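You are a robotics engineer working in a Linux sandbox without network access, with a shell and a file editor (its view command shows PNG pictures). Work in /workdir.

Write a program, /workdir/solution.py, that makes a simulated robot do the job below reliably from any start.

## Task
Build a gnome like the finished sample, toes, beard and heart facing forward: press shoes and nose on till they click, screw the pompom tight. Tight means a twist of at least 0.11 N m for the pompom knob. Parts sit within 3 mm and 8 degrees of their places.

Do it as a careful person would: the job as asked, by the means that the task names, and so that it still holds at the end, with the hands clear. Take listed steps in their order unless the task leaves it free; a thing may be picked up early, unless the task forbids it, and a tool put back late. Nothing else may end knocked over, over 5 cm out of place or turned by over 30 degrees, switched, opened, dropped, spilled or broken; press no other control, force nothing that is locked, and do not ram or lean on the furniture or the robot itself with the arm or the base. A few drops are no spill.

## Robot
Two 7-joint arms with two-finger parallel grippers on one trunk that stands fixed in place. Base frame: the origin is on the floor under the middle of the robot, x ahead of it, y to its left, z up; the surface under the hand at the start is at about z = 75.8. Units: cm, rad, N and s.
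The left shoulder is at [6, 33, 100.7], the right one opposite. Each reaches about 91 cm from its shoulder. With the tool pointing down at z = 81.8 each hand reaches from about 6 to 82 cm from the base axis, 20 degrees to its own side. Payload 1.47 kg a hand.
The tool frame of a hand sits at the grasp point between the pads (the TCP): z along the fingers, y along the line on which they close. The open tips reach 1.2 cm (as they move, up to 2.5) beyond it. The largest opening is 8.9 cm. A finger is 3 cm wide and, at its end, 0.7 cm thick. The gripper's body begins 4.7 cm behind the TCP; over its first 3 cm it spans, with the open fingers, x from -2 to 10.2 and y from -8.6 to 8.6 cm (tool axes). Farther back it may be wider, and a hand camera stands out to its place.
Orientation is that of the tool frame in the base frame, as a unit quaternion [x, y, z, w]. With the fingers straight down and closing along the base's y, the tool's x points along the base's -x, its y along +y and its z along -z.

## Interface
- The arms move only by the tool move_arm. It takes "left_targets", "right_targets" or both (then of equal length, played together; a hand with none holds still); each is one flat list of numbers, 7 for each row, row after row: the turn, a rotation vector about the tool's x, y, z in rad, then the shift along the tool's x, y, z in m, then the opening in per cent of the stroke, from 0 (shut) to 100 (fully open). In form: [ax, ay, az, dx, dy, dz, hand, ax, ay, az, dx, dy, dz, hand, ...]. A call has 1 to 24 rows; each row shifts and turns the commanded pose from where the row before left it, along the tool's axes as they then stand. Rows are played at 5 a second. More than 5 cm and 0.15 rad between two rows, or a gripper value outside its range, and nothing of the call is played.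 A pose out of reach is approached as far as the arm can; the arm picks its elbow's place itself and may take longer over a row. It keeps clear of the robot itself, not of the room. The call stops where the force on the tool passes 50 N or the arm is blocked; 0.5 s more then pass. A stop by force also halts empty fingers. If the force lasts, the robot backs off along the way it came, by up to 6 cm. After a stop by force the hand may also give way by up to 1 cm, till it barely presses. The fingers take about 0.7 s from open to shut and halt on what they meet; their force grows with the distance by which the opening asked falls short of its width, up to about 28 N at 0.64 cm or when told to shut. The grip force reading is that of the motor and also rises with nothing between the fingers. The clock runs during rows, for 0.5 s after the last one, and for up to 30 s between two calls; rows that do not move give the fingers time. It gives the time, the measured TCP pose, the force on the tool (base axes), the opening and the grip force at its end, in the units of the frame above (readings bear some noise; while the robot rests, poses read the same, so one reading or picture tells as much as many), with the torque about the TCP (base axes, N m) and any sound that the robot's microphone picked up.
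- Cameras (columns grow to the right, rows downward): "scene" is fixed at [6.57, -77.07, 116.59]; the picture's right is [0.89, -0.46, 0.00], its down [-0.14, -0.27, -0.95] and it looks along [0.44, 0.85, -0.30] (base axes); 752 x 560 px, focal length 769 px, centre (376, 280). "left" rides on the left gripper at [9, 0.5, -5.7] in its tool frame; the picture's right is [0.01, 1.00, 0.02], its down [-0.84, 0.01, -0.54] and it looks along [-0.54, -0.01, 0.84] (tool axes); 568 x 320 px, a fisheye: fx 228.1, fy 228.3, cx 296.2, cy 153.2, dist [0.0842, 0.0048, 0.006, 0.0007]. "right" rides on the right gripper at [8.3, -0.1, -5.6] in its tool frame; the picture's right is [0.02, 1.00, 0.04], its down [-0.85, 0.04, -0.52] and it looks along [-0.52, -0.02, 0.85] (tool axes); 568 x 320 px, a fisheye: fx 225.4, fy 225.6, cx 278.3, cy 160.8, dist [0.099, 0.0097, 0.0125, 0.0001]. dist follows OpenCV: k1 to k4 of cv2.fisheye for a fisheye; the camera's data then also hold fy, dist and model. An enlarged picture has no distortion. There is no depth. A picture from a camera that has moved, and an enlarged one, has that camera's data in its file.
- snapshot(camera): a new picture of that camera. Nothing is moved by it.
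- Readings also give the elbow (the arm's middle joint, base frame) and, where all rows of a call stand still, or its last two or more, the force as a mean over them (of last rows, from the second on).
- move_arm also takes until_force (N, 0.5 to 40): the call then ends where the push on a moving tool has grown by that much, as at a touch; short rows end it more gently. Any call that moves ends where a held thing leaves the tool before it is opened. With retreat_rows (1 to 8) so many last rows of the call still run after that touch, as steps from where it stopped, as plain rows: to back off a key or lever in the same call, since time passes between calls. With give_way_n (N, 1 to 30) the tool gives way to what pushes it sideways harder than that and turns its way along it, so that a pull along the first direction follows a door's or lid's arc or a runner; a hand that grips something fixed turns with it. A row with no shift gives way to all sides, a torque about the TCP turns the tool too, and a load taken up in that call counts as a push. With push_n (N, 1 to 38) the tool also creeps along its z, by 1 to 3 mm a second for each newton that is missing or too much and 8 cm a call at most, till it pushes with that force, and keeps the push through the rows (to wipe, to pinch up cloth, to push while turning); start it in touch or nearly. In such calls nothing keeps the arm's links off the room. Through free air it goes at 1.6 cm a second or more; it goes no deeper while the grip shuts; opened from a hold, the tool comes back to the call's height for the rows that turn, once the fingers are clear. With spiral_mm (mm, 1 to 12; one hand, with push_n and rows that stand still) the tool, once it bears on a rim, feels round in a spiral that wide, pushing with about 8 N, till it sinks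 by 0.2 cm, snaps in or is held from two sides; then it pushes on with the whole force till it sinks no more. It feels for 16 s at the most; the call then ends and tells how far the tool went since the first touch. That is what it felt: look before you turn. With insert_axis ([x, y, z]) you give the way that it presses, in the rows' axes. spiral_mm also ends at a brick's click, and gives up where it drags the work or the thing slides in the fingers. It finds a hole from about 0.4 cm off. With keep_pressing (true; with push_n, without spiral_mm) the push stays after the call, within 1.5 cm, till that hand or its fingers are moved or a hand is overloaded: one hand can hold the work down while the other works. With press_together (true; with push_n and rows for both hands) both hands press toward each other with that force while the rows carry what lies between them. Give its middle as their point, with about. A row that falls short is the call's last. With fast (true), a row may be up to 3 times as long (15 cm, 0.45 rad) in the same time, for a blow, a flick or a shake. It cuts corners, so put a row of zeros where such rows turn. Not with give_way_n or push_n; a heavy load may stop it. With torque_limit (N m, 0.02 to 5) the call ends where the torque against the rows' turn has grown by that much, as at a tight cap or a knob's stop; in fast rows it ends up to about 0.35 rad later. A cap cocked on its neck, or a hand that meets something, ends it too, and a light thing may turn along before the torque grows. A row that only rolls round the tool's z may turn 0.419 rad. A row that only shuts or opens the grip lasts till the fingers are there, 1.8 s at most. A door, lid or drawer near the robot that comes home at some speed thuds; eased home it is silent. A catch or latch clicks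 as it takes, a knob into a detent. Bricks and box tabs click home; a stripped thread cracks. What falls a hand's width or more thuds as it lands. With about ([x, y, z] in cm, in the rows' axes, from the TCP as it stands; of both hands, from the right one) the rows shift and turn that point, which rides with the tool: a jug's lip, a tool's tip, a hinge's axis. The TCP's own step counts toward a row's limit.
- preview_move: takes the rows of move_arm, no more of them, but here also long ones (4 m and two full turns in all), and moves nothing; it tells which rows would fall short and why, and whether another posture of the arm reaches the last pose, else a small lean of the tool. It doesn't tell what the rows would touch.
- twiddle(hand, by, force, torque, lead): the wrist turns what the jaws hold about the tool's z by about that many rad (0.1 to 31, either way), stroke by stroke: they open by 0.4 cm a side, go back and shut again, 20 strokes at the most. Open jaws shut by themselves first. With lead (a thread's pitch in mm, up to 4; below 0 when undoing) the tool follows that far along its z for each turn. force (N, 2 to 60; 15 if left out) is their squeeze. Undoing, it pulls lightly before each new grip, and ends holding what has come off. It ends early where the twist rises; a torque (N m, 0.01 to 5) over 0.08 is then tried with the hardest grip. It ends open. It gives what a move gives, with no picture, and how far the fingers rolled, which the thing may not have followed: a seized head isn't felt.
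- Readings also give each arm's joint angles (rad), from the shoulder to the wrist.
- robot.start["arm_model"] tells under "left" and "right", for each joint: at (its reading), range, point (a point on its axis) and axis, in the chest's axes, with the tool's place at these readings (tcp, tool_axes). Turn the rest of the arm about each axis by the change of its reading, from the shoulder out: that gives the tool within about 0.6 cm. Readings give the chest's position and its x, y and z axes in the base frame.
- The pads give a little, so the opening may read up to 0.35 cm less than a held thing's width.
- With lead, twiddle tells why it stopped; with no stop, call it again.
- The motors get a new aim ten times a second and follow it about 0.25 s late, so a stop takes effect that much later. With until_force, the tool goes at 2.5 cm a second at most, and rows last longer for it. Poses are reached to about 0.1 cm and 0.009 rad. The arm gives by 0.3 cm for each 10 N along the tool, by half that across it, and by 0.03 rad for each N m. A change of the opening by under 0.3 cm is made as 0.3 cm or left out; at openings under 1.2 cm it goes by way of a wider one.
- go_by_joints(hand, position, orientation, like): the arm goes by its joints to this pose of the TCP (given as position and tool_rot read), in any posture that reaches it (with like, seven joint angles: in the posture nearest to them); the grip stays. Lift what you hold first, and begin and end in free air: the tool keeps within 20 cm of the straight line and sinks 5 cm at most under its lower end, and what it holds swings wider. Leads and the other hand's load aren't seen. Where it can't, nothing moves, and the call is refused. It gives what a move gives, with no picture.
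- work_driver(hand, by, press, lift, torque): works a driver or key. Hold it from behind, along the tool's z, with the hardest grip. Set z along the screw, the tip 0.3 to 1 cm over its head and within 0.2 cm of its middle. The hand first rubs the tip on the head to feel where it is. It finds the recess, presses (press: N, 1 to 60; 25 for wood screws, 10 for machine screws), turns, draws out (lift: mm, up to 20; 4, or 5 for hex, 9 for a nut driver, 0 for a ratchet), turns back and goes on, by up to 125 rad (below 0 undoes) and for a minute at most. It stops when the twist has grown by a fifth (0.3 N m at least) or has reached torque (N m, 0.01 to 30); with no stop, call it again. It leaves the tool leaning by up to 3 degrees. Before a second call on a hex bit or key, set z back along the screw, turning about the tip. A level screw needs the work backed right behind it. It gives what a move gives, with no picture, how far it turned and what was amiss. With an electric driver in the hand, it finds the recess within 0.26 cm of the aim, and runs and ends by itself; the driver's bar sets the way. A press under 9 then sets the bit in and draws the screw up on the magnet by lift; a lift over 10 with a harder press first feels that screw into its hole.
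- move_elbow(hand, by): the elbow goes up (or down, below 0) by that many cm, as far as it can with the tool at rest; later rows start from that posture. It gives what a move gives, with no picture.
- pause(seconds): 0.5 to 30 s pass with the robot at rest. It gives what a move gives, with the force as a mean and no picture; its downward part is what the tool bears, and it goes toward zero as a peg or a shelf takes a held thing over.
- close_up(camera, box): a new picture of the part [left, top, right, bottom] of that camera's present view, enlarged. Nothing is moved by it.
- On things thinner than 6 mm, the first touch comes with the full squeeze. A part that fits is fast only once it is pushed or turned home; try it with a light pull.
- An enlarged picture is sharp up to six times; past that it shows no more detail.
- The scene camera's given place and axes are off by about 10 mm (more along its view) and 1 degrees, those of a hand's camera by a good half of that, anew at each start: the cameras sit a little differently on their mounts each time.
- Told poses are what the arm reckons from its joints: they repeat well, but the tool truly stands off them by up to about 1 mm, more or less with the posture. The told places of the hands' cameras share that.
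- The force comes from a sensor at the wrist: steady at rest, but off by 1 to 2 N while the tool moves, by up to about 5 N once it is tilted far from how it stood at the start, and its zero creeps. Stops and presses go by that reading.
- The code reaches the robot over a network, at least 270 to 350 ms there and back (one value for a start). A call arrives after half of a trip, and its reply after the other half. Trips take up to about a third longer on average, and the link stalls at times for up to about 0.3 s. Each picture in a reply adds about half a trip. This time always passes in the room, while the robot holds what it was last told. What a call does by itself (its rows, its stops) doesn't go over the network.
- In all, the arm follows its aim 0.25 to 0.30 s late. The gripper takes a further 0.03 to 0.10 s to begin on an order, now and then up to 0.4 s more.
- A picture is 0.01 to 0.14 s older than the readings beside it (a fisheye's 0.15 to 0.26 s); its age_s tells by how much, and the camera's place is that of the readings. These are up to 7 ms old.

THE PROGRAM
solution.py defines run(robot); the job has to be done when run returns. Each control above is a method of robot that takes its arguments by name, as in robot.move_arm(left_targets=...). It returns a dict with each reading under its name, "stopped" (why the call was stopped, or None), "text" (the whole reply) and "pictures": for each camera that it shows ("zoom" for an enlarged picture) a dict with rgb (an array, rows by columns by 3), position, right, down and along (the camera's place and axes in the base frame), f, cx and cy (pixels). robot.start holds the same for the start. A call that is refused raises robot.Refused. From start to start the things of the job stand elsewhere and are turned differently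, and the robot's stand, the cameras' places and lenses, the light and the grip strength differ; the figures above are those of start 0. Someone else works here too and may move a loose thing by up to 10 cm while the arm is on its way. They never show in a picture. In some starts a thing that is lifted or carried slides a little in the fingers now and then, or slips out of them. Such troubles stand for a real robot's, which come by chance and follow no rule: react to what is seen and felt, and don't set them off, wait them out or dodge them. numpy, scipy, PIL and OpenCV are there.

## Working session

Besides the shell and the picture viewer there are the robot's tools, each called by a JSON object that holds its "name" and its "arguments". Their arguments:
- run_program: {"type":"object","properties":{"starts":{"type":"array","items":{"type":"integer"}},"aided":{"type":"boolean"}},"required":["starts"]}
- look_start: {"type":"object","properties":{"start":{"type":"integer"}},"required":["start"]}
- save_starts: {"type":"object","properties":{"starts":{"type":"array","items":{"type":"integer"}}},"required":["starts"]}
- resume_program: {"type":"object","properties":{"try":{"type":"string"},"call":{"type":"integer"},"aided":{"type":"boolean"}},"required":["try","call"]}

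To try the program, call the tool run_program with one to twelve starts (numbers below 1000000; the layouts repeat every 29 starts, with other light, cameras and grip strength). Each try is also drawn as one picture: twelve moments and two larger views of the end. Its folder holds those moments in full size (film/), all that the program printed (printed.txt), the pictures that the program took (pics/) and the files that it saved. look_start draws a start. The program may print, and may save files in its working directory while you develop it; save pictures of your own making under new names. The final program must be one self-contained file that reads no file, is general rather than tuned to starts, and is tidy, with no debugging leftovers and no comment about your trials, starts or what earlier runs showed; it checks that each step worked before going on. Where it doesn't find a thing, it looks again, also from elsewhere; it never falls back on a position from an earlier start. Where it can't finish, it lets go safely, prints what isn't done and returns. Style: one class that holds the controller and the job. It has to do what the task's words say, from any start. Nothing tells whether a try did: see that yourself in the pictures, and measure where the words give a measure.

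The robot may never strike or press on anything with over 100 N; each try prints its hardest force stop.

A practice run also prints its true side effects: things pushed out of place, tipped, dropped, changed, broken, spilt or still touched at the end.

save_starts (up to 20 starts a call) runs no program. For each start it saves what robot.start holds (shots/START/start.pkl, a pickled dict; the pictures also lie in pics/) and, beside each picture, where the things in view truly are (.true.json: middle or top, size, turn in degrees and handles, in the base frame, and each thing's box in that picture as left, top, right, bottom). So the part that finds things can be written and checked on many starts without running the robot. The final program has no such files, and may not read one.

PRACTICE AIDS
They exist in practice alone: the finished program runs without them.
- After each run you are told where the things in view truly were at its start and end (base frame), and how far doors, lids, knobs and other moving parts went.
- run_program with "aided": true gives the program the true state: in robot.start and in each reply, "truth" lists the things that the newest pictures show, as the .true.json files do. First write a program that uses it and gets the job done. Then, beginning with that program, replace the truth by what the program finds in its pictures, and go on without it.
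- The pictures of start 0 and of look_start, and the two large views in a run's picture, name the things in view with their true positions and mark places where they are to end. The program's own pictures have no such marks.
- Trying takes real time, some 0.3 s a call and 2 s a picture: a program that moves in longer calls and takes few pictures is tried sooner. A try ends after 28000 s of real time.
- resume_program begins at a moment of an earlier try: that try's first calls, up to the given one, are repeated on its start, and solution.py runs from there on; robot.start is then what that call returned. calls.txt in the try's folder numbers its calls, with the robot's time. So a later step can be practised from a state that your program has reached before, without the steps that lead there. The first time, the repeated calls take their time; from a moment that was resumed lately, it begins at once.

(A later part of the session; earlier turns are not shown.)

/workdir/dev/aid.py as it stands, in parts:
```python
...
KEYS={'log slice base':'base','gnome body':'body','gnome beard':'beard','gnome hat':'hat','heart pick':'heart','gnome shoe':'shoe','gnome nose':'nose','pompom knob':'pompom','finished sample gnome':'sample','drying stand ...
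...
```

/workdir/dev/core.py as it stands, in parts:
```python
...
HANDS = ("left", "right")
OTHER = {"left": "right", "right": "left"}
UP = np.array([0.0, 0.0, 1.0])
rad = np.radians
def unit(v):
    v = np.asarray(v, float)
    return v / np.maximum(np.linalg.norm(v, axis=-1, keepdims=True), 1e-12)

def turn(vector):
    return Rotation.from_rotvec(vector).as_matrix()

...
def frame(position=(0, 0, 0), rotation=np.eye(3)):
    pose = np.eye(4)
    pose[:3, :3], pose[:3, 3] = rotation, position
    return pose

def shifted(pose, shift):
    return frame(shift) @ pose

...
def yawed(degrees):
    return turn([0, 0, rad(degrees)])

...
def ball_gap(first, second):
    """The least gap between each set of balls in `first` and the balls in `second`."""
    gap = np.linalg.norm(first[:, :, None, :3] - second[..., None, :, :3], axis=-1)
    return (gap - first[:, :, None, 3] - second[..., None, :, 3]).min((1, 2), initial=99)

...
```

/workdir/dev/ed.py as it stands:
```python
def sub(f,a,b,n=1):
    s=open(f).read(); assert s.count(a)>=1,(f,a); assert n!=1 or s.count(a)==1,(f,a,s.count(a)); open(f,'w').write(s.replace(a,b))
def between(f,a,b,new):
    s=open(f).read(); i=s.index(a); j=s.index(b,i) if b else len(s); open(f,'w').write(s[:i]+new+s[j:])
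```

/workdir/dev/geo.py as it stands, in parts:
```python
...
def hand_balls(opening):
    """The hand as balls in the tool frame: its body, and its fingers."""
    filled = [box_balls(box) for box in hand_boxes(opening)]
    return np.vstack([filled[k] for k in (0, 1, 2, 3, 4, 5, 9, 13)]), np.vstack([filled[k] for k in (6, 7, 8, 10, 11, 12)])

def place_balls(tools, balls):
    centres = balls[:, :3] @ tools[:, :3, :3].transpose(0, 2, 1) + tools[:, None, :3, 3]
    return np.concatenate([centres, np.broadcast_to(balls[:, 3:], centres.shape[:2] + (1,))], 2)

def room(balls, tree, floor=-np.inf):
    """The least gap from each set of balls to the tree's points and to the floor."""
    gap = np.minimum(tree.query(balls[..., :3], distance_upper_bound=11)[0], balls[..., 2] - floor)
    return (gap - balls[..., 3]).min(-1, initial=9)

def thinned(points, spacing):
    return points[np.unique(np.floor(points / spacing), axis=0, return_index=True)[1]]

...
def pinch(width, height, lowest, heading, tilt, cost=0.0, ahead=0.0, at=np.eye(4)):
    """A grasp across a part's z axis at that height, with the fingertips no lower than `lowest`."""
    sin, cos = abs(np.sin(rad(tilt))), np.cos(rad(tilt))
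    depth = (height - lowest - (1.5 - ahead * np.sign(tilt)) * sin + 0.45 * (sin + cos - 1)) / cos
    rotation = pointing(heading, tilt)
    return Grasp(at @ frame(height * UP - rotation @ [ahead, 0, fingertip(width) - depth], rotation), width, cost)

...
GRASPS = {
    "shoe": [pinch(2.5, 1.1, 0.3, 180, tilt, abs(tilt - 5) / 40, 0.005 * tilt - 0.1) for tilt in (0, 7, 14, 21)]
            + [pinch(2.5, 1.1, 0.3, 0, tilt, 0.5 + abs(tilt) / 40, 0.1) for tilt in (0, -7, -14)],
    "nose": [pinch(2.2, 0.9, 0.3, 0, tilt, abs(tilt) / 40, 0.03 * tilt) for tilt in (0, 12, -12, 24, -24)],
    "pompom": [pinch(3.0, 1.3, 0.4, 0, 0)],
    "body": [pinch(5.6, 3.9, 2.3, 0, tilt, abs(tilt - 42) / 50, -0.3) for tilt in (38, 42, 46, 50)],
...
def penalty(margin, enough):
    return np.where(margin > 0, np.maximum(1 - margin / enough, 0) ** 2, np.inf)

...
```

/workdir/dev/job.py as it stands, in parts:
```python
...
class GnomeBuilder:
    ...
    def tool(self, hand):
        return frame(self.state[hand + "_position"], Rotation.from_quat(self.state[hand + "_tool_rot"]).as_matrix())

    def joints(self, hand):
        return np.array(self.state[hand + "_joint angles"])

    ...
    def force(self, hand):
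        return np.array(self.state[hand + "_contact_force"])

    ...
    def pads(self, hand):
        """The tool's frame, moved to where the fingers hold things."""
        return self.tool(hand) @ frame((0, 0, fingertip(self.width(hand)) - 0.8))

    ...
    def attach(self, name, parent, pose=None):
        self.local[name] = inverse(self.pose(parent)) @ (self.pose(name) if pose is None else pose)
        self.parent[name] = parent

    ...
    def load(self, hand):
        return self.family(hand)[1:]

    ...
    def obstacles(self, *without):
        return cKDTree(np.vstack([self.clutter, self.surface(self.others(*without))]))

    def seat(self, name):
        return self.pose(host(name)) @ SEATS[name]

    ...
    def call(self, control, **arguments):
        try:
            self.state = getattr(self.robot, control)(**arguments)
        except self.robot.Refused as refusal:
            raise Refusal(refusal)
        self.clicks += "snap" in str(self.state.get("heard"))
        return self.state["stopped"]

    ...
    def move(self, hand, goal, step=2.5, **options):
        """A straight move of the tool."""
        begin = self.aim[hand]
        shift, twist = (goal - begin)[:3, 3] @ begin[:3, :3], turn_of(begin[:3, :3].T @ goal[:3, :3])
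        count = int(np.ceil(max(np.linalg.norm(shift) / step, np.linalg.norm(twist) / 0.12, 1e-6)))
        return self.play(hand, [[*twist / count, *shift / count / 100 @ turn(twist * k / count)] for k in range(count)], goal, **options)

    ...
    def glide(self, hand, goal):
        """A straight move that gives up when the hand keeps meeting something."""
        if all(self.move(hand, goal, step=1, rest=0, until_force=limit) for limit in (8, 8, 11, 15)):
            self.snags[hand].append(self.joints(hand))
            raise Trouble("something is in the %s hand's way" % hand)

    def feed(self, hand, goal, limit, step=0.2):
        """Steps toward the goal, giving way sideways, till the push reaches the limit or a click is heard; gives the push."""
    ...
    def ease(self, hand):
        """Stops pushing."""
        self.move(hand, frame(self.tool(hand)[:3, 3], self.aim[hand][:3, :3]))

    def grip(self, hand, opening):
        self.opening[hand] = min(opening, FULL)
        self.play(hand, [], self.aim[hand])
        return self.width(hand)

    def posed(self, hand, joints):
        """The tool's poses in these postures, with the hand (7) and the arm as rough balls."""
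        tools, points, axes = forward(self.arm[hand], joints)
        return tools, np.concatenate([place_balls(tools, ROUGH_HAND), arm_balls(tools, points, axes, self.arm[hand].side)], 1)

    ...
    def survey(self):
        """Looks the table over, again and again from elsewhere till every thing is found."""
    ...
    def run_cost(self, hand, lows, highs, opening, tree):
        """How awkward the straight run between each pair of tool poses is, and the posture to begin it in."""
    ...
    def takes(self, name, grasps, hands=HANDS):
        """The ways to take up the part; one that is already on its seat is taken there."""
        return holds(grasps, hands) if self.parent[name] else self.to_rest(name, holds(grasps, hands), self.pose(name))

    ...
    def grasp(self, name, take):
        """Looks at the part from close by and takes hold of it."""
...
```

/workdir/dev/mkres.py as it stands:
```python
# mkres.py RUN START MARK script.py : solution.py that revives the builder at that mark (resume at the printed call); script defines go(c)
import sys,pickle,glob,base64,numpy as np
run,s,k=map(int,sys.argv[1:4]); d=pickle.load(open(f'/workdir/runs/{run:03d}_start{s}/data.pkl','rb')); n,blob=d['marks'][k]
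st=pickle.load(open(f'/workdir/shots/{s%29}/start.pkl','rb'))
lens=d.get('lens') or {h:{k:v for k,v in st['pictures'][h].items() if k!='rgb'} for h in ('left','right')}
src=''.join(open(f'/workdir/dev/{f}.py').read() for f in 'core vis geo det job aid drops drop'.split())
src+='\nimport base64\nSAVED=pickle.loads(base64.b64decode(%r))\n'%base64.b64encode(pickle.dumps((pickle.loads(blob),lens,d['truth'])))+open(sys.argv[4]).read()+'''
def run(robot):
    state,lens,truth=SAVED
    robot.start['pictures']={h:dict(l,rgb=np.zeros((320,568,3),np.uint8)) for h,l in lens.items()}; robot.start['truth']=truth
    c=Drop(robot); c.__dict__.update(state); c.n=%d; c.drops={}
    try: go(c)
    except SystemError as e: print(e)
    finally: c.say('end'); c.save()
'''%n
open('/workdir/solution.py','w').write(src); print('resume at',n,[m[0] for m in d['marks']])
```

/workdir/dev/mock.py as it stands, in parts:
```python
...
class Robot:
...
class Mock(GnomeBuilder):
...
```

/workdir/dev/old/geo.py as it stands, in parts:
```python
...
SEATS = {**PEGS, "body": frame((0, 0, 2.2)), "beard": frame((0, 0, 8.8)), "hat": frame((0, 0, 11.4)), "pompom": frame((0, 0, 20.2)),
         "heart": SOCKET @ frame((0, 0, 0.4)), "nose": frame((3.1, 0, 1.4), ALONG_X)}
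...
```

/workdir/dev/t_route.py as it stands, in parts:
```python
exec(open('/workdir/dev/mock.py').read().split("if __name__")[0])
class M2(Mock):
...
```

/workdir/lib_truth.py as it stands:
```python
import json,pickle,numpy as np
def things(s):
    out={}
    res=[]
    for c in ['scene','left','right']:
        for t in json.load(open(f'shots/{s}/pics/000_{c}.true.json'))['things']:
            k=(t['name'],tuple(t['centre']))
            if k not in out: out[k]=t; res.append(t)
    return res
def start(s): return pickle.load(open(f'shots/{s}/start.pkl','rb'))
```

```bash
cd /workdir/dev
cat mock.py; cat t_meet.py; sed -n 60,124p det.py
```

```text
import sys,os; sys.path.insert(0,'/workdir')
exec(compile(''.join(open(f'/workdir/dev/{f}.py').read() for f in 'core vis geo det job aid'.split()),'/workdir/solution.py','exec'))
os.chdir('/workdir')
from lib_truth import things,start
class Robot:
    class Refused(Exception): pass
    def __init__(s,n):
        s.start=start(n); s.st=dict(s.start,left_grasp_force=25,right_grasp_force=25); s.arm={h:read_arm(s.start,h) for h in HANDS}; s.cmd={}; s.stop={h:0 for h in HANDS}; s.n=0
        for h in HANDS: s.put(h,forward(s.arm[h],np.array(s.st[h+'_joint angles']))[0][0],s.st[h+'_joint angles'])
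    def put(s,h,pose,like):
        s.cmd[h]=pose; q=solve_joints(s.arm[h],pose[None],[like],8)[0][0]; p=forward(s.arm[h],q)[0][0]
        s.st={**s.st,h+'_joint angles':q,h+'_position':p[:3,3],h+'_tool_rot':Rotation.from_matrix(p[:3,:3]).as_quat(),'stopped':None}
        return s.st
    def go_by_joints(s,hand,position,like,orientation): s.n+=1; return s.put(hand,frame(position,Rotation.from_quat(orientation).as_matrix()),like)
    def move_arm(s,**a):
        h='left' if 'left_targets' in a else 'right'; s.n+=1
        for r in np.reshape(a[h+'_targets'],(-1,7)):
            s.cmd[h]=s.cmd[h]@frame(r[3:6]*100,turn(r[:3]))
            if abs(r[2])>.1: s.put(h,s.cmd[h],s.st[h+'_joint angles'])
        s.put(h,s.cmd[h],s.st[h+'_joint angles']); s.st[h+'_grip_width']=max(r[6]*FULL/100,s.stop[h])
        if 'torque_limit' in a:
            s.turns=getattr(s,'turns',0)+1
            if s.turns>1: s.st['stopped']='torque'; s.st[h+'_ft_torque']=np.array([0,0,.3])
        return s.st
class Mock(GnomeBuilder):
    o=''
    def survey(c):
        P=truth_poses(things(c.s)); z=c.table=c.floor=P['base'][2,3]; cl=[]
        for h in HANDS: c.park(h)
        for n,p in P.items():
            if kind(n) in SHAPES and n in c.missing(): c.attach(n,None,p)
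        if 'sign' in P: cl+=[carry(P['sign'],skin([block((0,0,2),np.array((1.1,4.5,2)))]))]
        if 'stand' in P: cl+=[carry(P['stand'],skin([block((0,0,.7),np.array((4,6.5,.7)))]))]
        c.clutter=np.vstack(cl); c.bench=ConvexHull([c.pose(n)[:2,3] for n in c.others('sample','stand',*c.missing())]).equations; c.attach('stand',None,P['beard'])
        c.done|=set(c.missing())-{'sample'}
        if os.environ.get('TOUR'):
            c.floor=z+25
            for h in HANDS: c.edge[h]=np.clip(P['beard'][0,3]+8,52,80); c.fix[h]=np.eye(4); c.tour(h,0)
            c.floor=z
    def look(c,*a): return View(0,np.eye(4),0,0)
    def watch(c,h,n,p,hd,*a):
        super().watch(h,n,p,hd,*a); e=p.mean(0)-(c.tool(h)@c.mount[h])[:3,3]
        if os.environ.get('W'): c.o+=' (%d %d)'%(min(abs((np.degrees(np.arctan2(e[1],e[0]))-w+180)%360-180) for w in hd),-np.degrees(np.arcsin(unit(e)[2])))
    def picture(c,*a): pass
    def refine(c,name,*a,**k): return Fit(c.pose(name),0,1,9)
    def grasp(c,name,take):
        c.robot.stop[take.hand]=take.grasp.width; c.o+=' %s:%s%.1f'%(name[:3],take.hand[0],take.cost); super().grasp(name,take)
    def squeeze(c): c.o+=' SQ'; h=super().squeeze(); c.clicked.add('nose'); return h
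    def bring(c,name,give): super().bring(name,give); c.o+='>%.1f'%give.cost
    def release(c,name,parent,way): h=c.parent[name]; super().release(name,parent,way); c.robot.stop[h]=0
    def steady(c,h,**k): r=super().steady(h,**k); c.o+=' steady' if r else ' UNSTEADY'; return r
    def set_down(c,name,takes): c.o+=' ['; c.down=1; super().set_down(name,takes); c.down=0; c.o+=']'
    down=0
    def clear_to(c,h,g): r=super().clear_to(h,g); c.o+='' if r else "'"; return r
    def feed(c,h,goal,limit,step=.2):
        ax=unit((goal-c.aim[h])[:3,3]); d=np.linalg.norm((goal-c.aim[h])[:3,3])
        d=d-.6 if c.down else min(d,c.height(c.load(h)[0])) if c.load(h) else .6
        c.move(h,shifted(c.aim[h],d*ax)); c.clicks+=limit in(15,12); return limit
if __name__=='__main__':
  for s in map(int,sys.argv[1:]):
    c=Mock(Robot(s)); c.s=s; t=time.time(); print=lambda *a:setattr(c,'o',c.o+' <%s>'%a)
    c.build(); sys.stdout.write(f'{s}{c.o} {c.robot.n} calls {time.time()-t:.0f}s\n'.replace(' <the gnome is built>',''))
import sys; sys.path.insert(0,'/workdir')
for f in 'core vis geo job aid'.split(): exec(open(f'/workdir/dev/{f}.py').read())
import os; os.chdir('/workdir')
from lib_truth import things,start
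class R: pass
for s in map(int,sys.argv[1:]) if sys.argv[1:] else range(29):
    r=R(); r.start=start(s); c=GnomeBuilder(r); use_truth(c,things(s)); t=time.time()
    for n in ('shoe1','shoe2','body'): c.attach(n,'base',c.seat(n))
    try:
        a,b,h,g=c.plan_meeting(); print(s,h.hand,h.pose[:3,3]-c.table*UP,h.pose[:3,0],a.grasp.tool[:3,2],b.grasp.tool[:3,2],h.joints.round(1),g.joints.round(1),'%.1fs'%(time.time()-t))
    except Trouble as e: print(s,e)
    """How much of the outline lies on edges where the pose is best shifted over the table within that reach; and that pose."""
    shifts = np.array([(x, y, 0) for x, y in product(np.linspace(-0.7, 0.7, 15) * reach, repeat=2)])
    pieces, scores = [moved(piece, pose) for piece in shape], np.zeros(len(shifts))
    for view in views:
        points, normals = seen_outline(view, pieces, 0.12)
        strength = ndimage.maximum_filter1d(edge_strength(view, points, normals, reach), 1 + 2 * round(3 / reach))
        columns = np.rint(20 + shifts @ normals.T * 20 / reach).astype(int)
        scores += (strength / (strength + 20) - 0.3)[np.arange(len(points)), columns].sum(1)
    return scores.max(), shifted(pose, shifts[scores.argmax()])

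def likeliest(views, shape, poses, reach=0.3):
    return [pose for _, pose in sorted((evidence(views, shape, pose, reach) for pose in poses), key=lambda entry: -entry[0])]

def facing(views, point):
    """The views that show the point, the closest first."""
    seeing = [view for view in views if inside(view, project(view, point), 30) and not hidden(view.pose[:3, 3], point[None], view.covers)[0]]
    return sorted(seeing, key=lambda view: np.linalg.norm(view.pose[:3, 3] - point) / view.f)

def recognise(views, name, shape, rest, point):
    """The fit of the part in that resting pose with its mark at the point, turned as suits the views best."""
    views = facing(views, point)[:5]
    pose = shifted(rest, point - carry(rest, LOOKS[kind(name)].mark))
    if len(views) < 2:
        return Fit(pose, 0, 0, 0)
    turning = SYMMETRY[kind(name)] < 3 or abs(rest[2, 2]) < 0.99
    if turning:
        pose = likeliest(views[:4], shape, [frame(point, yawed(yaw)) @ shifted(pose, -point) for yaw in range(0, 360, 6)], 0.9)[0]
    return fit_pose(shape, pose, views, [0.001, 0.001, 0.1 if turning else 0.001, 0.35, 0.35, 0.1, 0.01], frame(point))

def recognise_lying(views, name, shape, point):
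    """The best fit of a part near the point among all the ways in which it can lie."""
    poses, middle = [], MIDDLES[name]
    for rest in LYING[name]:
        step = 360 if SYMMETRY[name] > 2 and abs(rest[2, 2]) > 0.999 else 5 if name == "heart" else 12
        poses += [frame(point, yawed(yaw)) @ shifted(rest, -carry(rest, middle) * [1, 1, 0]) for yaw in range(0, 360, step)]
    rough = likeliest(views, shape, poses, 3.0)[0]
    poses = likeliest(views, shape, [shifted(pose, (carry(rough, middle) - point) * [1, 1, 0]) for pose in poses], 0.9)
    plain = [pose for pose in poses if abs(pose[2, 2]) > 0.999]
    fits = [fit_pose(shape, pose, views, [0.1] * 3 + [0.2] * 3 + [0.01], frame(carry(pose, middle))) for pose in poses[:8]]
    fits += [fit_pose(shape, pose, views, [0.01, 0.01, 0.1] + [0.2] * 3 + [0.01], frame(carry(pose, middle))) for pose in plain[:2]]
    return max(fits, key=lambda fit: fit.length * (fit.support - 0.6 + 0.01 * (fit.pose[2, 2] > 0.999)))

def carve(views, known, table, bench):
    """Points in the low things that lie about besides the known pieces: what most views show warmer or brighter than the bench."""
    grid, heights, masks = GRID[::2, ::2], table + np.arange(1, 5.6, 0.75), []
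    for view in views:
        image = tones(view)
        bare = layer([view], [image], table, bench[None])[0, 0]
        bare = bare[np.isfinite(bare[:, 0])]
        bright, red, blue = cv2.split(image - np.median(bare, 0) if len(bare) > 10 else image * np.nan)
        mask = ((red - blue > 0.2) | (red > 0.25) | (bright > 0.6) & (blue < 0.13)) & (image[..., 0] > 4.1)
        masks.append(paint(np.where(np.isnan(bright), bright, mask), view, known, 0.4, 9))
    stack = np.array([layer(views, masks, height, grid) for height in heights])
    count = np.isfinite(stack).sum(1)
    level, *cell = np.nonzero(np.minimum.accumulate((count >= 2) & (np.nansum(stack, 1) > 0.7 * count)))
    return np.c_[grid[tuple(cell)], heights[level]]

def mat_edge(view, table):
    """How far ahead the blue cutting mat begins; the parts lie in front of it."""
    bright, red, blue = np.moveaxis(layer([view], [tones(view)], table)[0], -1, 0)
    lane = np.isfinite(bright) & (np.abs(GRID[..., 1] - view.pose[1, 3]) < 12)
    bluish = lane & (bright > 4) & (blue > np.nanpercentile(blue, 30) + 0.12)
    rows = ndimage.uniform_filter1d(bluish.sum(1) / np.maximum(lane.sum(1), 1), 9) > 0.3
    return GRID[rows, 0, 0].min(initial=85)
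```

```bash
cd /workdir/dev; export OMP_NUM_THREADS=1; cp job.py old/job_r26.py; cp geo.py old/geo_r26.py; cat > t_meet.py <<'E'
import sys; A=sys.argv[1:]; __name__='x'
exec(open('/workdir/dev/mock.py').read())
NOSE_GRASPS = [pinch(5.6, 1.5, 0.55, heading, tilt * np.sign(heading - 90), tilt / 100) for heading in (0, 180) for tilt in (0, 14, 28, 44)]
def plan(self):
    tree, out = self.obstacles("beard", "nose"), []
    spots = self.spots(4); spots = spots[self.obstacles("beard").query(spots + 2 * UP)[0] > 5]
    for holder, presser in OTHER.items():
        fetches = self.takes("nose", GRASPS["nose"], [presser])
        for take in self.takes("beard", NOSE_GRASPS, [holder]) if fetches else ():
            pairs = []
            first = place_balls(take.grasp.tool[None], np.vstack(hand_balls(take.grasp.width)))
            for fetch, spin in product(fetches, (0, 180)):
                nose = SEATS["nose"] @ frame(rotation=yawed(spin))
                second = place_balls((nose @ fetch.grasp.tool)[None], np.vstack(hand_balls(fetch.grasp.width)))
                pairs.append((take.cost + fetch.cost + 2 * penalty(ball_gap(first, second)[0] - 0.4, 2) + spin / 900, fetch, nose, ball_gap(first, second)[0]))
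            cost, fetch, nose, gap = min(pairs, key=lambda pair: pair[0])
            for pitch in (65,90):
                lying = frame(rotation=turn([0, -rad(pitch), 0])) @ frame((2.8, 0, -0.2))
                if cost==np.inf or room(place_balls(lying[None],first[0]),cKDTree([[99,99,99]]),0)[0]<.3: continue
                places = np.array([frame(spot, yawed(yaw)) @ lying for spot, yaw in product(spots, range(0,360,30))])
                holding, q1 = self.run_cost(holder, places @ take.grasp.tool, shifted(places @ take.grasp.tool, 5 * UP), take.grasp.width, tree)
                pressing, q2 = self.run_cost(presser, places @ nose @ fetch.grasp.tool, places @ frame((6, 0, 0)) @ nose @ fetch.grasp.tool, fetch.grasp.width, tree)
                costs = cost + holding + pressing
                balls = self.posed(holder, q1)[1]
                costs += penalty(ball_gap(balls[:, 7:], self.posed(presser, q2)[1][:, 7:]) - 3, 6)
                n0=np.isfinite(costs).sum()
                swept = np.vstack(self.posed(presser, np.linspace(self.joints(presser), fetch.joints, 7)[3:])[1])
                costs += 2 * penalty(ball_gap(balls, swept) - 5, 6)
                gi=[g is take.grasp for g in NOSE_GRASPS].index(True)
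                out.append((costs.min(),'%s g%d p%d gap%.1f n%d/%d c%.1f'%(holder[0],gi,pitch,gap,np.isfinite(costs).sum(),n0,costs.min())))
    out.sort(); return len(spots),[o for c,o in out[:2]]+[o for c,o in out if 'p90' in o][:1]
for s in map(int,A):
    c=Mock(Robot(s)); c.s=s; c.survey(); t=time.time()
    for n in ('shoe1','shoe2','body'): c.attach(n,'base',c.seat(n))
    print(s,*plan(c),'%.0fs'%(time.time()-t),flush=True)
E
(python t_meet.py $(seq 0 2 28) > /tmp/m0 & python t_meet.py $(seq 1 2 28) > /tmp/m1; wait); sort -n /tmp/m0 /tmp/m1
```

```text
0 19 ['r g2 p65 gap1.9 n37/65 c0.8', 'r g5 p65 gap2.4 n27/51 c0.8', 'r g6 p90 gap2.1 n29/61 c1.3'] 18s
1 9 ['r g2 p65 gap1.9 n31/34 c0.8', 'r g5 p65 gap2.4 n28/29 c0.8', 'r g6 p90 gap2.1 n21/26 c1.4'] 8s
3 11 ['r g2 p65 gap1.7 n28/54 c0.8', 'r g5 p65 gap2.4 n24/41 c0.9', 'r g6 p90 gap2.1 n32/53 c1.3'] 12s
5 9 ['l g5 p65 gap2.4 n30/30 c0.7', 'l g4 p65 gap2.4 n27/29 c0.8', 'l g6 p90 gap2.1 n32/33 c1.5'] 5s
7 7 ['l g2 p65 gap1.9 n10/35 c0.9', 'l g6 p65 gap2.1 n10/24 c1.4', 'l g6 p90 gap2.1 n18/31 c1.5'] 7s
9 7 ['r g2 p65 gap1.9 n4/11 c1.9', 'r g3 p65 gap1.5 n8/16 c2.2', 'r g3 p90 gap1.5 n6/10 c2.5'] 7s
11 16 ['l g2 p65 gap1.9 n3/31 c0.8', 'l g3 p65 gap1.5 n3/19 c1.6', 'l g3 p90 gap1.5 n4/45 c2.3'] 5s
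13 4 ['l g2 p65 gap1.9 n0/3 cinf', 'l g3 p65 gap1.5 n0/3 cinf', 'l g3 p90 gap1.5 n0/2 cinf'] 3s
15 4 ['r g2 p65 gap1.9 n8/8 c0.8', 'r g5 p65 gap2.4 n2/2 c1.1', 'r g6 p90 gap2.1 n2/4 c1.4'] 6s
17 6 ['l g6 p90 gap2.1 n2/21 c2.5', 'r g2 p65 gap1.9 n1/25 c2.7', 'l g6 p90 gap2.1 n2/21 c2.5'] 6s
19 14 ['r g2 p65 gap1.9 n7/63 c0.8', 'r g5 p65 gap2.4 n15/60 c0.8', 'l g6 p90 gap2.1 n46/50 c1.8'] 17s
21 8 ['l g5 p65 gap2.4 n22/30 c0.8', 'l g2 p65 gap1.9 n20/33 c0.8', 'l g6 p90 gap2.1 n31/40 c1.3'] 12s
23 4 ['l g6 p90 gap2.1 n6/11 c1.5', 'l g5 p65 gap2.4 n4/9 c1.8', 'l g6 p90 gap2.1 n6/11 c1.5'] 3s
25 5 ['r g5 p65 gap2.4 n7/16 c0.9', 'r g2 p65 gap1.7 n8/19 c1.1', 'r g6 p90 gap2.1 n5/14 c1.9'] 8s
27 8 ['r g5 p65 gap2.4 n17/21 c0.8', 'r g2 p65 gap1.9 n19/30 c0.8', 'r g6 p90 gap2.1 n19/27 c1.4'] 7sTraceback (most recent call last):
  File "/workdir/dev/t_meet.py", line 35, in <module>
    print(s,*plan(c),'%.0fs'%(time.time()-t),flush=True)
             ~~~~^^^
  File "/workdir/dev/t_meet.py", line 21, in plan
    holding, q1 = self.run_cost(holder, places @ take.grasp.tool, shifted(places @ take.grasp.tool, 5 * UP), take.grasp.width, tree)
                                        ~~~~~~~^~~~~~~~~~~~~~~~~
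ValueError: matmul: Input operand 1 has a mismatch in its core dimension 0, with gufunc signature (n?,k),(k,m?)->(n?,m?) (size 4 is different from 0)
```

```bash
cd /workdir/dev; export OMP_NUM_THREADS=1; python - <<'E'
from ed import *
sub('t_meet.py','spots = self.spots(4); spots = spots[self.obstacles("beard").query(spots + 2 * UP)[0] > 5]','''spots = self.spots(1); space = self.obstacles("beard").query(spots + 2 * UP)[0]
    spots = thinned(spots[np.argsort(-space)[:max((space > 4.2).sum(), 1)]], 5)''')
sub('t_meet.py','lying = frame(rotation=turn([0, -rad(pitch), 0])) @ frame((2.8, 0, -0.2))','lying = frame(rotation=turn([0, -rad(pitch), 0])) @ frame((2.8, 0, -0.2 if pitch<80 else -1.3))')
E
(python t_meet.py $(seq 0 2 28) > /tmp/m0 & python t_meet.py $(seq 1 2 28) > /tmp/m1; wait); sort -n /tmp/m0 /tmp/m1 | cut -c1-72
```

```text
0 35 ['r g2 p65 gap1.9 n48/129 c0.8', 'r g5 p65 gap2.4 n42/101 c0.8', 'r
1 18 ['r g5 p65 gap2.4 n39/48 c0.8', 'r g2 p65 gap1.9 n47/63 c0.8', 'r g
2 7 ['l g2 p65 gap1.9 n10/25 c0.9', 'l g5 p65 gap2.4 n8/24 c0.9', 'l g6 
3 25 ['r g2 p65 gap1.7 n50/135 c0.8', 'r g5 p65 gap2.4 n48/92 c0.9', 'r 
4 16 ['l g2 p65 gap1.9 n2/85 c1.9', 'l g3 p90 gap1.5 n9/95 c2.6', 'l g3 
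5 22 ['l g5 p65 gap2.4 n70/76 c0.7', 'l g4 p65 gap2.4 n54/63 c0.7', 'l g
6 21 ['r g2 p65 gap1.9 n33/63 c0.8', 'r g5 p65 gap2.4 n22/51 c1.0', 'r g
7 15 ['l g2 p65 gap1.9 n23/70 c0.8', 'l g6 p65 gap2.1 n27/55 c1.4', 'l g
8 9 ['l g2 p65 gap1.9 n19/24 c0.8', 'l g3 p65 gap1.5 n16/22 c1.6', 'l g6
9 20 ['r g2 p65 gap1.9 n9/42 c1.2', 'r g3 p65 gap1.5 n13/52 c1.6', 'r g3
10 32 ['l g2 p65 gap1.9 n0/79 cinf', 'l g3 p65 gap1.5 n0/91 cinf', 'l g3
11 29 ['l g2 p65 gap1.9 n14/60 c0.8', 'l g3 p65 gap1.5 n13/44 c1.5', 'l 
12 21 ['r g2 p65 gap1.7 n37/73 c0.8', 'r g5 p65 gap2.4 n29/56 c0.8', 'r 
13 16 ['l g2 p65 gap1.9 n0/18 cinf', 'l g3 p65 gap1.5 n0/17 cinf', 'l g3
14 12 ['r g2 p65 gap1.9 n13/56 c0.8', 'l g2 p65 gap1.7 n12/45 c0.8', 'r 
15 14 ['r g2 p65 gap1.9 n13/34 c0.8', 'r g5 p65 gap2.4 n6/19 c0.9', 'r g
16 28 ['l g5 p65 gap2.4 n34/102 c1.6', 'l g2 p65 gap1.7 n39/141 c1.6', '
17 20 ['l g2 p65 gap1.9 n11/70 c0.8', 'l g5 p65 gap2.4 n9/63 c1.2', 'l g
18 24 ['l g5 p65 gap2.4 n65/74 c0.8', 'l g2 p65 gap1.7 n71/89 c0.8', 'l 
19 25 ['r g2 p65 gap1.9 n14/103 c0.8', 'r g5 p65 gap2.4 n25/87 c0.8', 'l
20 11 ['r g2 p65 gap1.7 n14/56 c1.0', 'r g6 p65 gap2.1 n14/37 c1.5', 'r 
21 19 ['l g5 p65 gap2.4 n41/67 c0.8', 'l g2 p65 gap1.9 n46/82 c0.9', 'l 
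22 26 [] 1s
23 15 ['l g2 p65 gap1.9 n6/58 c1.4', 'l g6 p65 gap2.1 n8/48 c1.5', 'l g6
24 24 ['l g5 p65 gap2.4 n10/51 c1.4', 'l g4 p65 gap2.4 n9/39 c1.5', 'l g
25 20 ['r g5 p65 gap2.4 n20/51 c0.8', 'r g2 p65 gap1.7 n22/66 c1.0', 'r 
26 20 ['l g2 p65 gap1.7 n34/72 c0.8', 'l g6 p65 gap2.1 n20/55 c1.5', 'l 
27 19 ['r g5 p65 gap2.4 n30/46 c0.8', 'r g2 p65 gap1.9 n40/73 c0.8', 'r 
28 17 ['r g3 p65 gap1.5 n44/64 c2.1', 'r g3 p90 gap1.5 n66/87 c3.0', 'r 
```

```bash
cd /workdir/dev; export OMP_NUM_THREADS=1; cat > x5.py <<'E'
def go(c):
    c.aim={h:c.tool(h) for h in HANDS}; c.opening={'left':0,'right':0}
    c.grip('right',4.4)
    def tr():
        T=c.robot.snapshot(camera='left').get('truth') or []
        return [(KEYS[t['name']],t['centre'][:2],t['yaw']) for t in T if KEYS.get(t['name']) in ('base','beard','heart') and 'size' in t]
    def sample(tag,n=16):
        F=[]
        for k in range(n):
            c.spin('right',0.1*(-1)**k,rest=0); F.append(c.force('left'))
        print(tag,np.mean(F,0).round(1),np.std(F,0).round(2),tr())
    rod=c.tool('right')[:3,3]; home=c.aim['left']; inward=unit((rod-c.pads('left')[:3,3])*[1,1,0])
    sample('free',4)
    for d,yaw in ((0,0),(1.0,0),(0,12)):
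        T=frame(rod,yawed(yaw))@frame(-rod)@shifted(home,d*inward)
        c.glide('left',T)
        for lim in (4,4,5,6):
            c.feed('left',shifted(c.aim['left'],-2*UP),lim-1,0.15); sample('d%.1f yaw%d'%(d,yaw))
        c.ease('left'); c.move('left',T)
E
python mkres.py 26 316 8 x5.py; grep -n '== ' ../runs/026_start316/log.txt
```

```text
resume at 706 [78, 182, 243, 330, 391, 500, 567, 649, 706, 898, 955]
13:#78 t133 == shoe1
29:#182 t322 == shoe1
44:#243 t436 == shoe2
65:#330 t562 == body
82:#391 t660 == nose
109:#500 t828 == beard
129:#567 t940 == heart
154:#649 t1062 == hat
174:#706 t1156 == pompom
220:#898 t1483 == pompom
245:#955 t1579 == beard
```

{"name": "resume_program", "arguments": {"try": "026_start316", "call": 748, "aided": true}}

```text
start 316: the program ran to its end; ended at 1493 s after 258 calls; force stops 0; side effects: none; picture: runs/027_start316/film.png
truly, at the start (base frame, cm): log slice base middle [51.9, -18.1, 87.6], turned -99.0 degrees; gnome body middle [38.1, -40.5, 80.1], turned 11.0 degrees; gnome beard middle [59.0, 9.0, 82.8], turned -104.0 degrees; gnome hat middle [52.2, -35.2, 81.3], turned -93.0 degrees; heart pick middle [43.5, -1.9, 77.4], turned 149.0 degrees; gnome shoe middle [43.1, -24.0, 77.9], turned -51.0 degrees; gnome shoe middle [48.1, 7.2, 77.9], turned -178.0 degrees; gnome nose middle [40.7, -34.5, 77.9], turned 79.0 degrees; pompom knob middle [39.4, -13.1, 78.2], turned 165.0 degrees; sample sign middle [46.8, 17.6, 78.8], turned -113.0 degrees; finished sample gnome middle [63.3, 22.8, 88.4], turned -102.0 degrees; drying stand middle [58.5, 6.6, 80.9], turned -104.0 degrees; loose rose head middle [60.1, -39.7, 79.0], turned -85.0 degrees; loose rose head middle [69.7, -28.2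, 79.0], turned -68.0 degrees; small wooden heart middle [71.4, -18.3, 77.7], turned 40.0 degrees; pliers middle [73.0, 4.0, 77.9], turned 59.0 degrees
truly, at the end (base frame, cm): log slice base middle [51.7, -18.3, 87.6], turned -97.0 degrees; gnome body middle [51.8, -18.4, 82.3], turned -41.0 degrees; gnome beard middle [51.3, -18.3, 84.8], turned -97.0 degrees; gnome hat middle [51.8, -18.3, 92.6], turned 5.0 degrees; heart pick middle [50.2, -23.7, 83.4], turned 82.0 degrees; gnome shoe middle [46.4, -19.6, 80.1], turned -99.0 degrees; gnome shoe middle [46.9, -15.6, 80.1], turned -100.0 degrees; gnome nose middle [47.8, -17.9, 87.1], turned 83.0 degrees; pompom knob middle [51.9, -18.3, 99.2], turned -70.0 degrees; drying stand middle [58.5, 6.6, 80.9], turned -104.0 degrees; small wooden heart middle [71.4, -18.3, 77.7], turned 40.0 degrees; loose rose head middle [69.7, -28.2, 79.0], turned -68.0 degrees; hot glue stick middle [76.0, -8.0, 77.7], turned 94.0 degrees; loose rose head middle [60.1, -39.7, 79.0], turned -85.0 degrees; pliers middle [73.0, 4.0, 77.9], turned 59.0 degrees; sample sign middle [46.8, 17.6, 78.8], turned -113.0 degrees
truly, parts that move: heat tool switch slides from 0 (shut) to 13 (open) mm: -0 at the start, -0 to -0 on the way, -0 at the end
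free [-0.6  0.2  0.2] [0.04 0.08 0.11] [('base', [51.6, -18.1], -97.0), ('beard', [51.2, -18.0], -97.0), ('heart', [50.1, -23.5], 82.0)]
d0.0 yaw0 [-1.2  0.8  4.1] [0.13 0.12 0.11] [('base', [51.6, -18.1], -97.0), ('beard', [51.2, -18.0], -97.0), ('heart', [50.1, -23.5], 82.0)]
d0.0 yaw0 [-2.3  2.   7.2] [0.13 0.16 0.18] [('base', [51.6, -18.1], -97.0), ('beard', [51.2, -18.0], -97.0), ('heart', [50.1, -23.5], 82.0)]
d0.0 yaw0 [-3.3  2.7 12.6] [0.14 0.16 0.15] [('base', [51.6, -18.1], -97.0), ('beard', [51.2, -18.0], -97.0), ('heart', [50.1, -23.5], 82.0)]
d0.0 yaw0 [-4.8  3.7 19.4] [0.2  0.15 0.19] [('base', [51.6, -18.1], -97.0), ('beard', [51.2, -18.0], -97.0), ('heart', [50.1, -23.5], 82.0)]
d1.0 yaw0 [-2.8  2.9  4.2] [0.18 0.13 0.17] [('base', [51.7, -18.3], -97.0), ('beard', [51.3, -18.2], -97.0), ('heart', [50.1, -23.7], 82.0)]
d1.0 yaw0 [-2.2  3.2  7.6] [0.18 0.13 0.21] [('base', [51.7, -18.3], -97.0), ('beard', [51.3, -18.2], -97.0), ('heart', [50.1, -23.7], 82.0)]
d1.0 yaw0 [-4.2  5.4 13.6] [0.18 0.13 0.19] [('base', [51.7, -18.3], -97.0), ('beard', [51.3, -18.2], -97.0), ('heart', [50.1, -23.7], 82.0)]
d1.0 yaw0 [-5.1  6.1 18.8] [0.16 0.17 0.21] [('base', [51.7, -18.3], -97.0), ('beard', [51.3, -18.2], -97.0), ('heart', [50.1, -23.7], 82.0)]
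d0.0 yaw12 [-1.1  0.5  3.9] [0.16 0.14 0.12] [('base', [51.7, -18.3], -97.0), ('beard', [51.3, -18.3], -97.0), ('heart', [50.2, -23.7], 82.0)]
d0.0 yaw12 [-1.7  0.9  7.8] [0.09 0.1  0.15] [('base', [51.7, -18.3], -97.0), ('beard', [51.3, -18.3], -97.0), ('heart', [50.2, -23.7], 82.0)]
d0.0 yaw12 [-3.6  3.3 13.9] [0.14 0.15 0.2 ] [('base', [51.7, -18.3], -97.0), ('beard', [51.3, -18.3], -97.0), ('heart', [50.2, -23.7], 82.0)]
d0.0 yaw12 [-3.9  3.8 19. ] [0.22 0.18 0.26] [('base', [51.7, -18.3], -97.0), ('beard', [51.3, -18.3], -97.0), ('heart', [50.2, -23.7], 82.0)]
```

```bash
cd /workdir/dev; export OMP_NUM_THREADS=1; python - <<'E'
import pickle
d=pickle.load(open('/workdir/runs/026_start316/data.pkl','rb'))
C=[(c,a) for n,c,a,r in d['log'] if 749<=n<=779]
open('x5.py','w').write('C=%r\n'%C+'''
def go(c):
    for k,a in C: c.call(k,**a); print(c.force('left')[2],end=' ')
    print()
    c.aim={h:c.tool(h) for h in HANDS}; c.opening={'left':0,'right':4.3}
    def tr():
        T=c.robot.snapshot(camera='left').get('truth') or []
        return [t['yaw'] for t in T if KEYS.get(t['name']) in ('base','beard','heart') and 'size' in t]
    def sample(tag,n=16):
        F=[]
        for k in range(n):
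            c.spin('right',0.1*(-1)**k,rest=0); F.append(c.force('left'))
        print(tag,np.mean(F,0).round(1),np.std(F,0).round(2),tr())
    sample('as is')
    for dz in (.3,.3,.3,.3,-.3,-.3,-.3,-.3,-.3):
        c.move('left',shifted(c.aim['left'],dz*UP)); sample('dz')
''')
E
python mkres.py 26 316 8 x5.py
```

```text
resume at 706 [78, 182, 243, 330, 391, 500, 567, 649, 706, 898, 955]
```

{"name": "resume_program", "arguments": {"try": "026_start316", "call": 748, "aided": true}}

```text
start 316: the simulator could not run this start; take another
```

```bash
cd /workdir; ls runs | tail -3; python -c "
import solution; print(len(solution.C))"; ls runs/028* 2>/dev/null
```

```text
026_start343
027_start316
028_start316
31
log.txt
pics
printed.txt
solution.py
```

```bash
cd /workdir; cat runs/028_start316/printed.txt; cat runs/028_start316/log.txt | cut -c1-200 | tail -5
```

```text
0.1 1.9 7.3 8.4 14.5 15.3 20.7 20.9 18.9 19.2 22.7 19.5 21.7 21.2 23.9 25.9 19.4 22.4 21.4 28.1 22.5 22.4 21.3 27.0 22.0 20.2 23.3 22.8 21.6 24.8 19.4 
as is [-7.7  5.  22.1] [1.55 1.41 2.46] [-97.0, -103.0, 76.0]
dz [-6.6  4.6 18.2] [1.79 1.9  2.99] [-97.0, -104.0, 76.0]
dz [-6.5  4.7 15.2] [1.62 1.65 2.67] [-97.0, -107.0, 76.0]
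#795 t1351   spin 0.10 r [ 51.83 -17.99  99.32] F [0.5, -0.5, -0.3] tw 0.02 w 4.28
#797 t1353   spin 0.10 r [ 51.79 -18.08  99.43] F [0.7, -0.4, -0.6] tw 0.01 w 4.28
#799 t1355   spin 0.10 r [ 51.8  -18.08  99.44] F [0.6, -0.6, -0.8] tw 0.01 w 4.28
#801 t1357   spin 0.10 r [ 51.77 -18.04  99.46] F [1.0, -0.1, -0.9] tw 0.01 w 4.28
#803 t1359   spin 0.10 r [ 51.82 -17.97  99.34] F [0.6, -0.4, -0.4] tw 0.01 w 4.28
```

```bash
cd /workdir/dev; python - <<'E'
from ed import *
sub('x5.py',"n=16","n=8")
sub('x5.py',"(.3,.3,.3,.3,-.3,-.3,-.3,-.3,-.3)","(.8,.3,.3,.3,-.3,-.3,-.3,-.3,-.3)")
E
python mkres.py 26 316 8 x5.py
```

```text
resume at 706 [78, 182, 243, 330, 391, 500, 567, 649, 706, 898, 955]
```

{"name": "resume_program", "arguments": {"try": "026_start316", "call": 748, "aided": true}}

```text
start 316: the program crashed; ended at 1329 s after 71 calls; force stops 0; side effects: none; picture: runs/029_start316/film.png
truly, at the start (base frame, cm): log slice base middle [51.9, -18.1, 87.6], turned -99.0 degrees; gnome body middle [38.1, -40.5, 80.1], turned 11.0 degrees; gnome beard middle [59.0, 9.0, 82.8], turned -104.0 degrees; gnome hat middle [52.2, -35.2, 81.3], turned -93.0 degrees; heart pick middle [43.5, -1.9, 77.4], turned 149.0 degrees; gnome shoe middle [43.1, -24.0, 77.9], turned -51.0 degrees; gnome shoe middle [48.1, 7.2, 77.9], turned -178.0 degrees; gnome nose middle [40.7, -34.5, 77.9], turned 79.0 degrees; pompom knob middle [39.4, -13.1, 78.2], turned 165.0 degrees; sample sign middle [46.8, 17.6, 78.8], turned -113.0 degrees; finished sample gnome middle [63.3, 22.8, 88.4], turned -102.0 degrees; drying stand middle [58.5, 6.6, 80.9], turned -104.0 degrees; loose rose head middle [60.1, -39.7, 79.0], turned -85.0 degrees; loose rose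 head middle [69.7, -28.2, 79.0], turned -68.0 degrees; small wooden heart middle [71.4, -18.3, 77.7], turned 40.0 degrees; pliers middle [73.0, 4.0, 77.9], turned 59.0 degrees
truly, at the end (base frame, cm): log slice base middle [52.0, -18.4, 87.6], turned -97.0 degrees; gnome body middle [52.1, -18.3, 82.3], turned -44.0 degrees; gnome beard middle [51.6, -18.2, 84.8], turned -104.0 degrees; gnome hat middle [52.1, -18.3, 92.6], turned 0.0 degrees; heart pick middle [50.5, -23.8, 83.4], turned 76.0 degrees; gnome shoe middle [46.7, -19.7, 80.1], turned -98.0 degrees; gnome shoe middle [47.1, -15.7, 80.1], turned -99.0 degrees; gnome nose middle [48.2, -17.3, 87.1], turned 76.0 degrees; pompom knob middle [52.1, -18.4, 98.8], turned -23.0 degrees; drying stand middle [58.5, 6.6, 80.9], turned -104.0 degrees; small wooden heart middle [71.4, -18.3, 77.7], turned 40.0 degrees; loose rose head middle [69.7, -28.2, 79.0], turned -68.0 degrees; hot glue stick middle [76.0, -8.0, 77.7], turned 94.0 degrees; pliers middle [73.0, 4.0, 77.9], turned 59.0 degrees; loose rose head middle [60.1, -39.7, 79.0], turned -85.0 degrees; hot glue stick middle [78.6, -11.8, 77.7], turned 99.0 degrees
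truly, parts that move: heat tool switch slides from 0 (shut) to 13 (open) mm: -0 at the start, -0 to -0 on the way, -0 at the end
0.1 1.9 7.3 8.4 14.5 15.3 20.7 20.9 18.9 19.2 22.7 19.5 21.7 21.2 23.9 25.9 19.4 22.4 21.4 28.1 22.5 22.4 21.3 27.0 22.0 20.2 23.3 22.8 21.6 24.8 19.4 
as is [-7.4  4.8 21.8] [1.38 1.42 2.32] [-97.0, -102.0, 76.0]
dz [-5.   3.4 12.2] [0.88 0.92 1.1 ] [-97.0, -103.0, 76.0]
dz [-3.7  2.2  7.7] [2.21 1.96 3.06] [-97.0, -104.0, 76.0]
dz [-2.4  2.1  4.5] [1.   1.05 1.82] [-97.0, -104.0, 76.0]
Traceback (most recent call last):
  File "solution.py", line 1840, in run
    try: go(c)
         ~~^^^
  File "solution.py", line 1834, in go
    c.move('left',shifted(c.aim['left'],dz*UP)); sample('dz')
    ~~~~~~^^^^^^^^^^^^^^^^^^^^^^^^^^^^^^^^^^^^^
  File "solution.py", line 835, in move
    return self.play(hand, [[*twist / count, *shift / count / 100 @ turn(twist * k / count)] for k in range(count)], goal, **options)
           ~~~~~~~~~^^^^^^^^^^^^^^^^^^^^^^^^^^^^^^^^^^^^^^^^^^^^^^^^^^^^^^^^^^^^^^^^^^^^^^^^^^^^^^^^^^^^^^^^^^^^^^^^^^^^^^^^^^^^^^^^^
  File "solution.py", line 827, in play
    raise Trouble(stopped) if stopped else OutOfReach("the %s arm falls short" % hand)
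<run_path>.OutOfReach: the left arm falls short
```

```bash
cd /workdir/dev; python - <<'E'
from ed import *
between('x5.py',"    sample('as is')",None,'''    sample('as is')
    c.call('move_arm',left_targets=[0,0,0,*(0.021*c.tool('left')[2,:3]).tolist(),0]); c.aim['left']=home=c.tool('left')
    sample('off',20); sample('off',20)
    rod=c.tool('right')[:3,3]; inward=unit((rod-c.pads('left')[:3,3])*[1,1,0])
    for d,yaw in ((0,0),(0,-10),(1.0,0),(0,0),(0,-20)):
        T=frame(rod,yawed(yaw))@frame(-rod)@shifted(home,d*inward)
        c.move('left',shifted(T,.5*UP))
        c.feed('left',shifted(c.aim['left'],-3*UP),15,0.3); sample('d%.1f yaw%d'%(d,yaw),12)
        c.ease('left'); c.move('left',shifted(T,.5*UP))
''')
E
python mkres.py 26 316 8 x5.py
```

```text
resume at 706 [78, 182, 243, 330, 391, 500, 567, 649, 706, 898, 955]
```

{"name": "resume_program", "arguments": {"try": "026_start316", "call": 748, "aided": true}}

```text
start 316: the program ran to its end; ended at 1472 s after 204 calls; force stops 0; side effects: none; picture: runs/030_start316/film.png
truly, at the start (base frame, cm): log slice base middle [51.9, -18.1, 87.6], turned -99.0 degrees; gnome body middle [38.1, -40.5, 80.1], turned 11.0 degrees; gnome beard middle [59.0, 9.0, 82.8], turned -104.0 degrees; gnome hat middle [52.2, -35.2, 81.3], turned -93.0 degrees; heart pick middle [43.5, -1.9, 77.4], turned 149.0 degrees; gnome shoe middle [43.1, -24.0, 77.9], turned -51.0 degrees; gnome shoe middle [48.1, 7.2, 77.9], turned -178.0 degrees; gnome nose middle [40.7, -34.5, 77.9], turned 79.0 degrees; pompom knob middle [39.4, -13.1, 78.2], turned 165.0 degrees; sample sign middle [46.8, 17.6, 78.8], turned -113.0 degrees; finished sample gnome middle [63.3, 22.8, 88.4], turned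 -102.0 degrees; drying stand middle [58.5, 6.6, 80.9], turned -104.0 degrees; loose rose head middle [60.1, -39.7, 79.0], turned -85.0 degrees; loose rose head middle [69.7, -28.2, 79.0], turned -68.0 degrees; small wooden heart middle [71.4, -18.3, 77.7], turned 40.0 degrees; pliers middle [73.0, 4.0, 77.9], turned 59.0 degrees
truly, at the end (base frame, cm): log slice base middle [51.8, -18.4, 87.6], turned -97.0 degrees; gnome body middle [52.0, -18.2, 82.3], turned -44.0 degrees; gnome beard middle [51.4, -18.1, 84.8], turned -102.0 degrees; gnome hat middle [52.0, -18.2, 92.6], turned 0.0 degrees; heart pick middle [50.3, -23.7, 83.4], turned 76.0 degrees; gnome shoe middle [46.5, -19.6, 80.1], turned -98.0 degrees; gnome shoe middle [47.0, -15.6, 80.1], turned -99.0 degrees; gnome nose middle [48.0, -17.4, 87.1], turned 78.0 degrees; pompom knob middle [51.9, -18.3, 98.8], turned -23.0 degrees; drying stand middle [58.5, 6.6, 80.9], turned -104.0 degrees; small wooden heart middle [71.4, -18.3, 77.7], turned 40.0 degrees; loose rose head middle [69.7, -28.2, 79.0], turned -68.0 degrees; hot glue stick middle [76.0, -8.0, 77.7], turned 94.0 degrees; pliers middle [73.0, 4.0, 77.9], turned 59.0 degrees; hot glue stick middle [78.6, -11.8, 77.7], turned 99.0 degrees; small wooden heart middle [77.3, -24.2, 77.7], turned 60.0 degrees
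0.1 1.9 7.3 8.4 14.5 15.3 20.7 20.9 18.9 19.2 22.7 19.5 21.7 21.2 23.9 25.9 19.4 22.4 21.4 28.1 22.5 22.4 21.3 27.0 22.0 20.2 23.3 22.8 21.6 24.8 19.4 
as is [-7.4  4.8 21.8] [1.38 1.42 2.32] [-97.0, -102.0, 76.0]
off [-0.5  0.1  0.1] [0.09 0.07 0.07] [-97.0, -102.0, 76.0]
off [-0.5  0.1  0.1] [0.08 0.07 0.09] [-97.0, -102.0, 76.0]
d0.0 yaw0 [-3.3  3.1 15.3] [0.17 0.18 0.25] [-97.0, -102.0, 76.0]
d0.0 yaw-10 [-2.9  3.3 15.1] [0.26 0.18 0.27] [-97.0, -102.0, 76.0]
d1.0 yaw0 [-3.4  3.4 18.8] [0.18 0.12 0.18] [-97.0, -102.0, 76.0]
d0.0 yaw0 [-4.1  3.1 15.5] [0.2  0.2  0.25] [-97.0, -102.0, 76.0]
d0.0 yaw-20 [-3.7  3.  15.4] [0.14 0.12 0.19] [-97.0, -102.0, 76.0]
```

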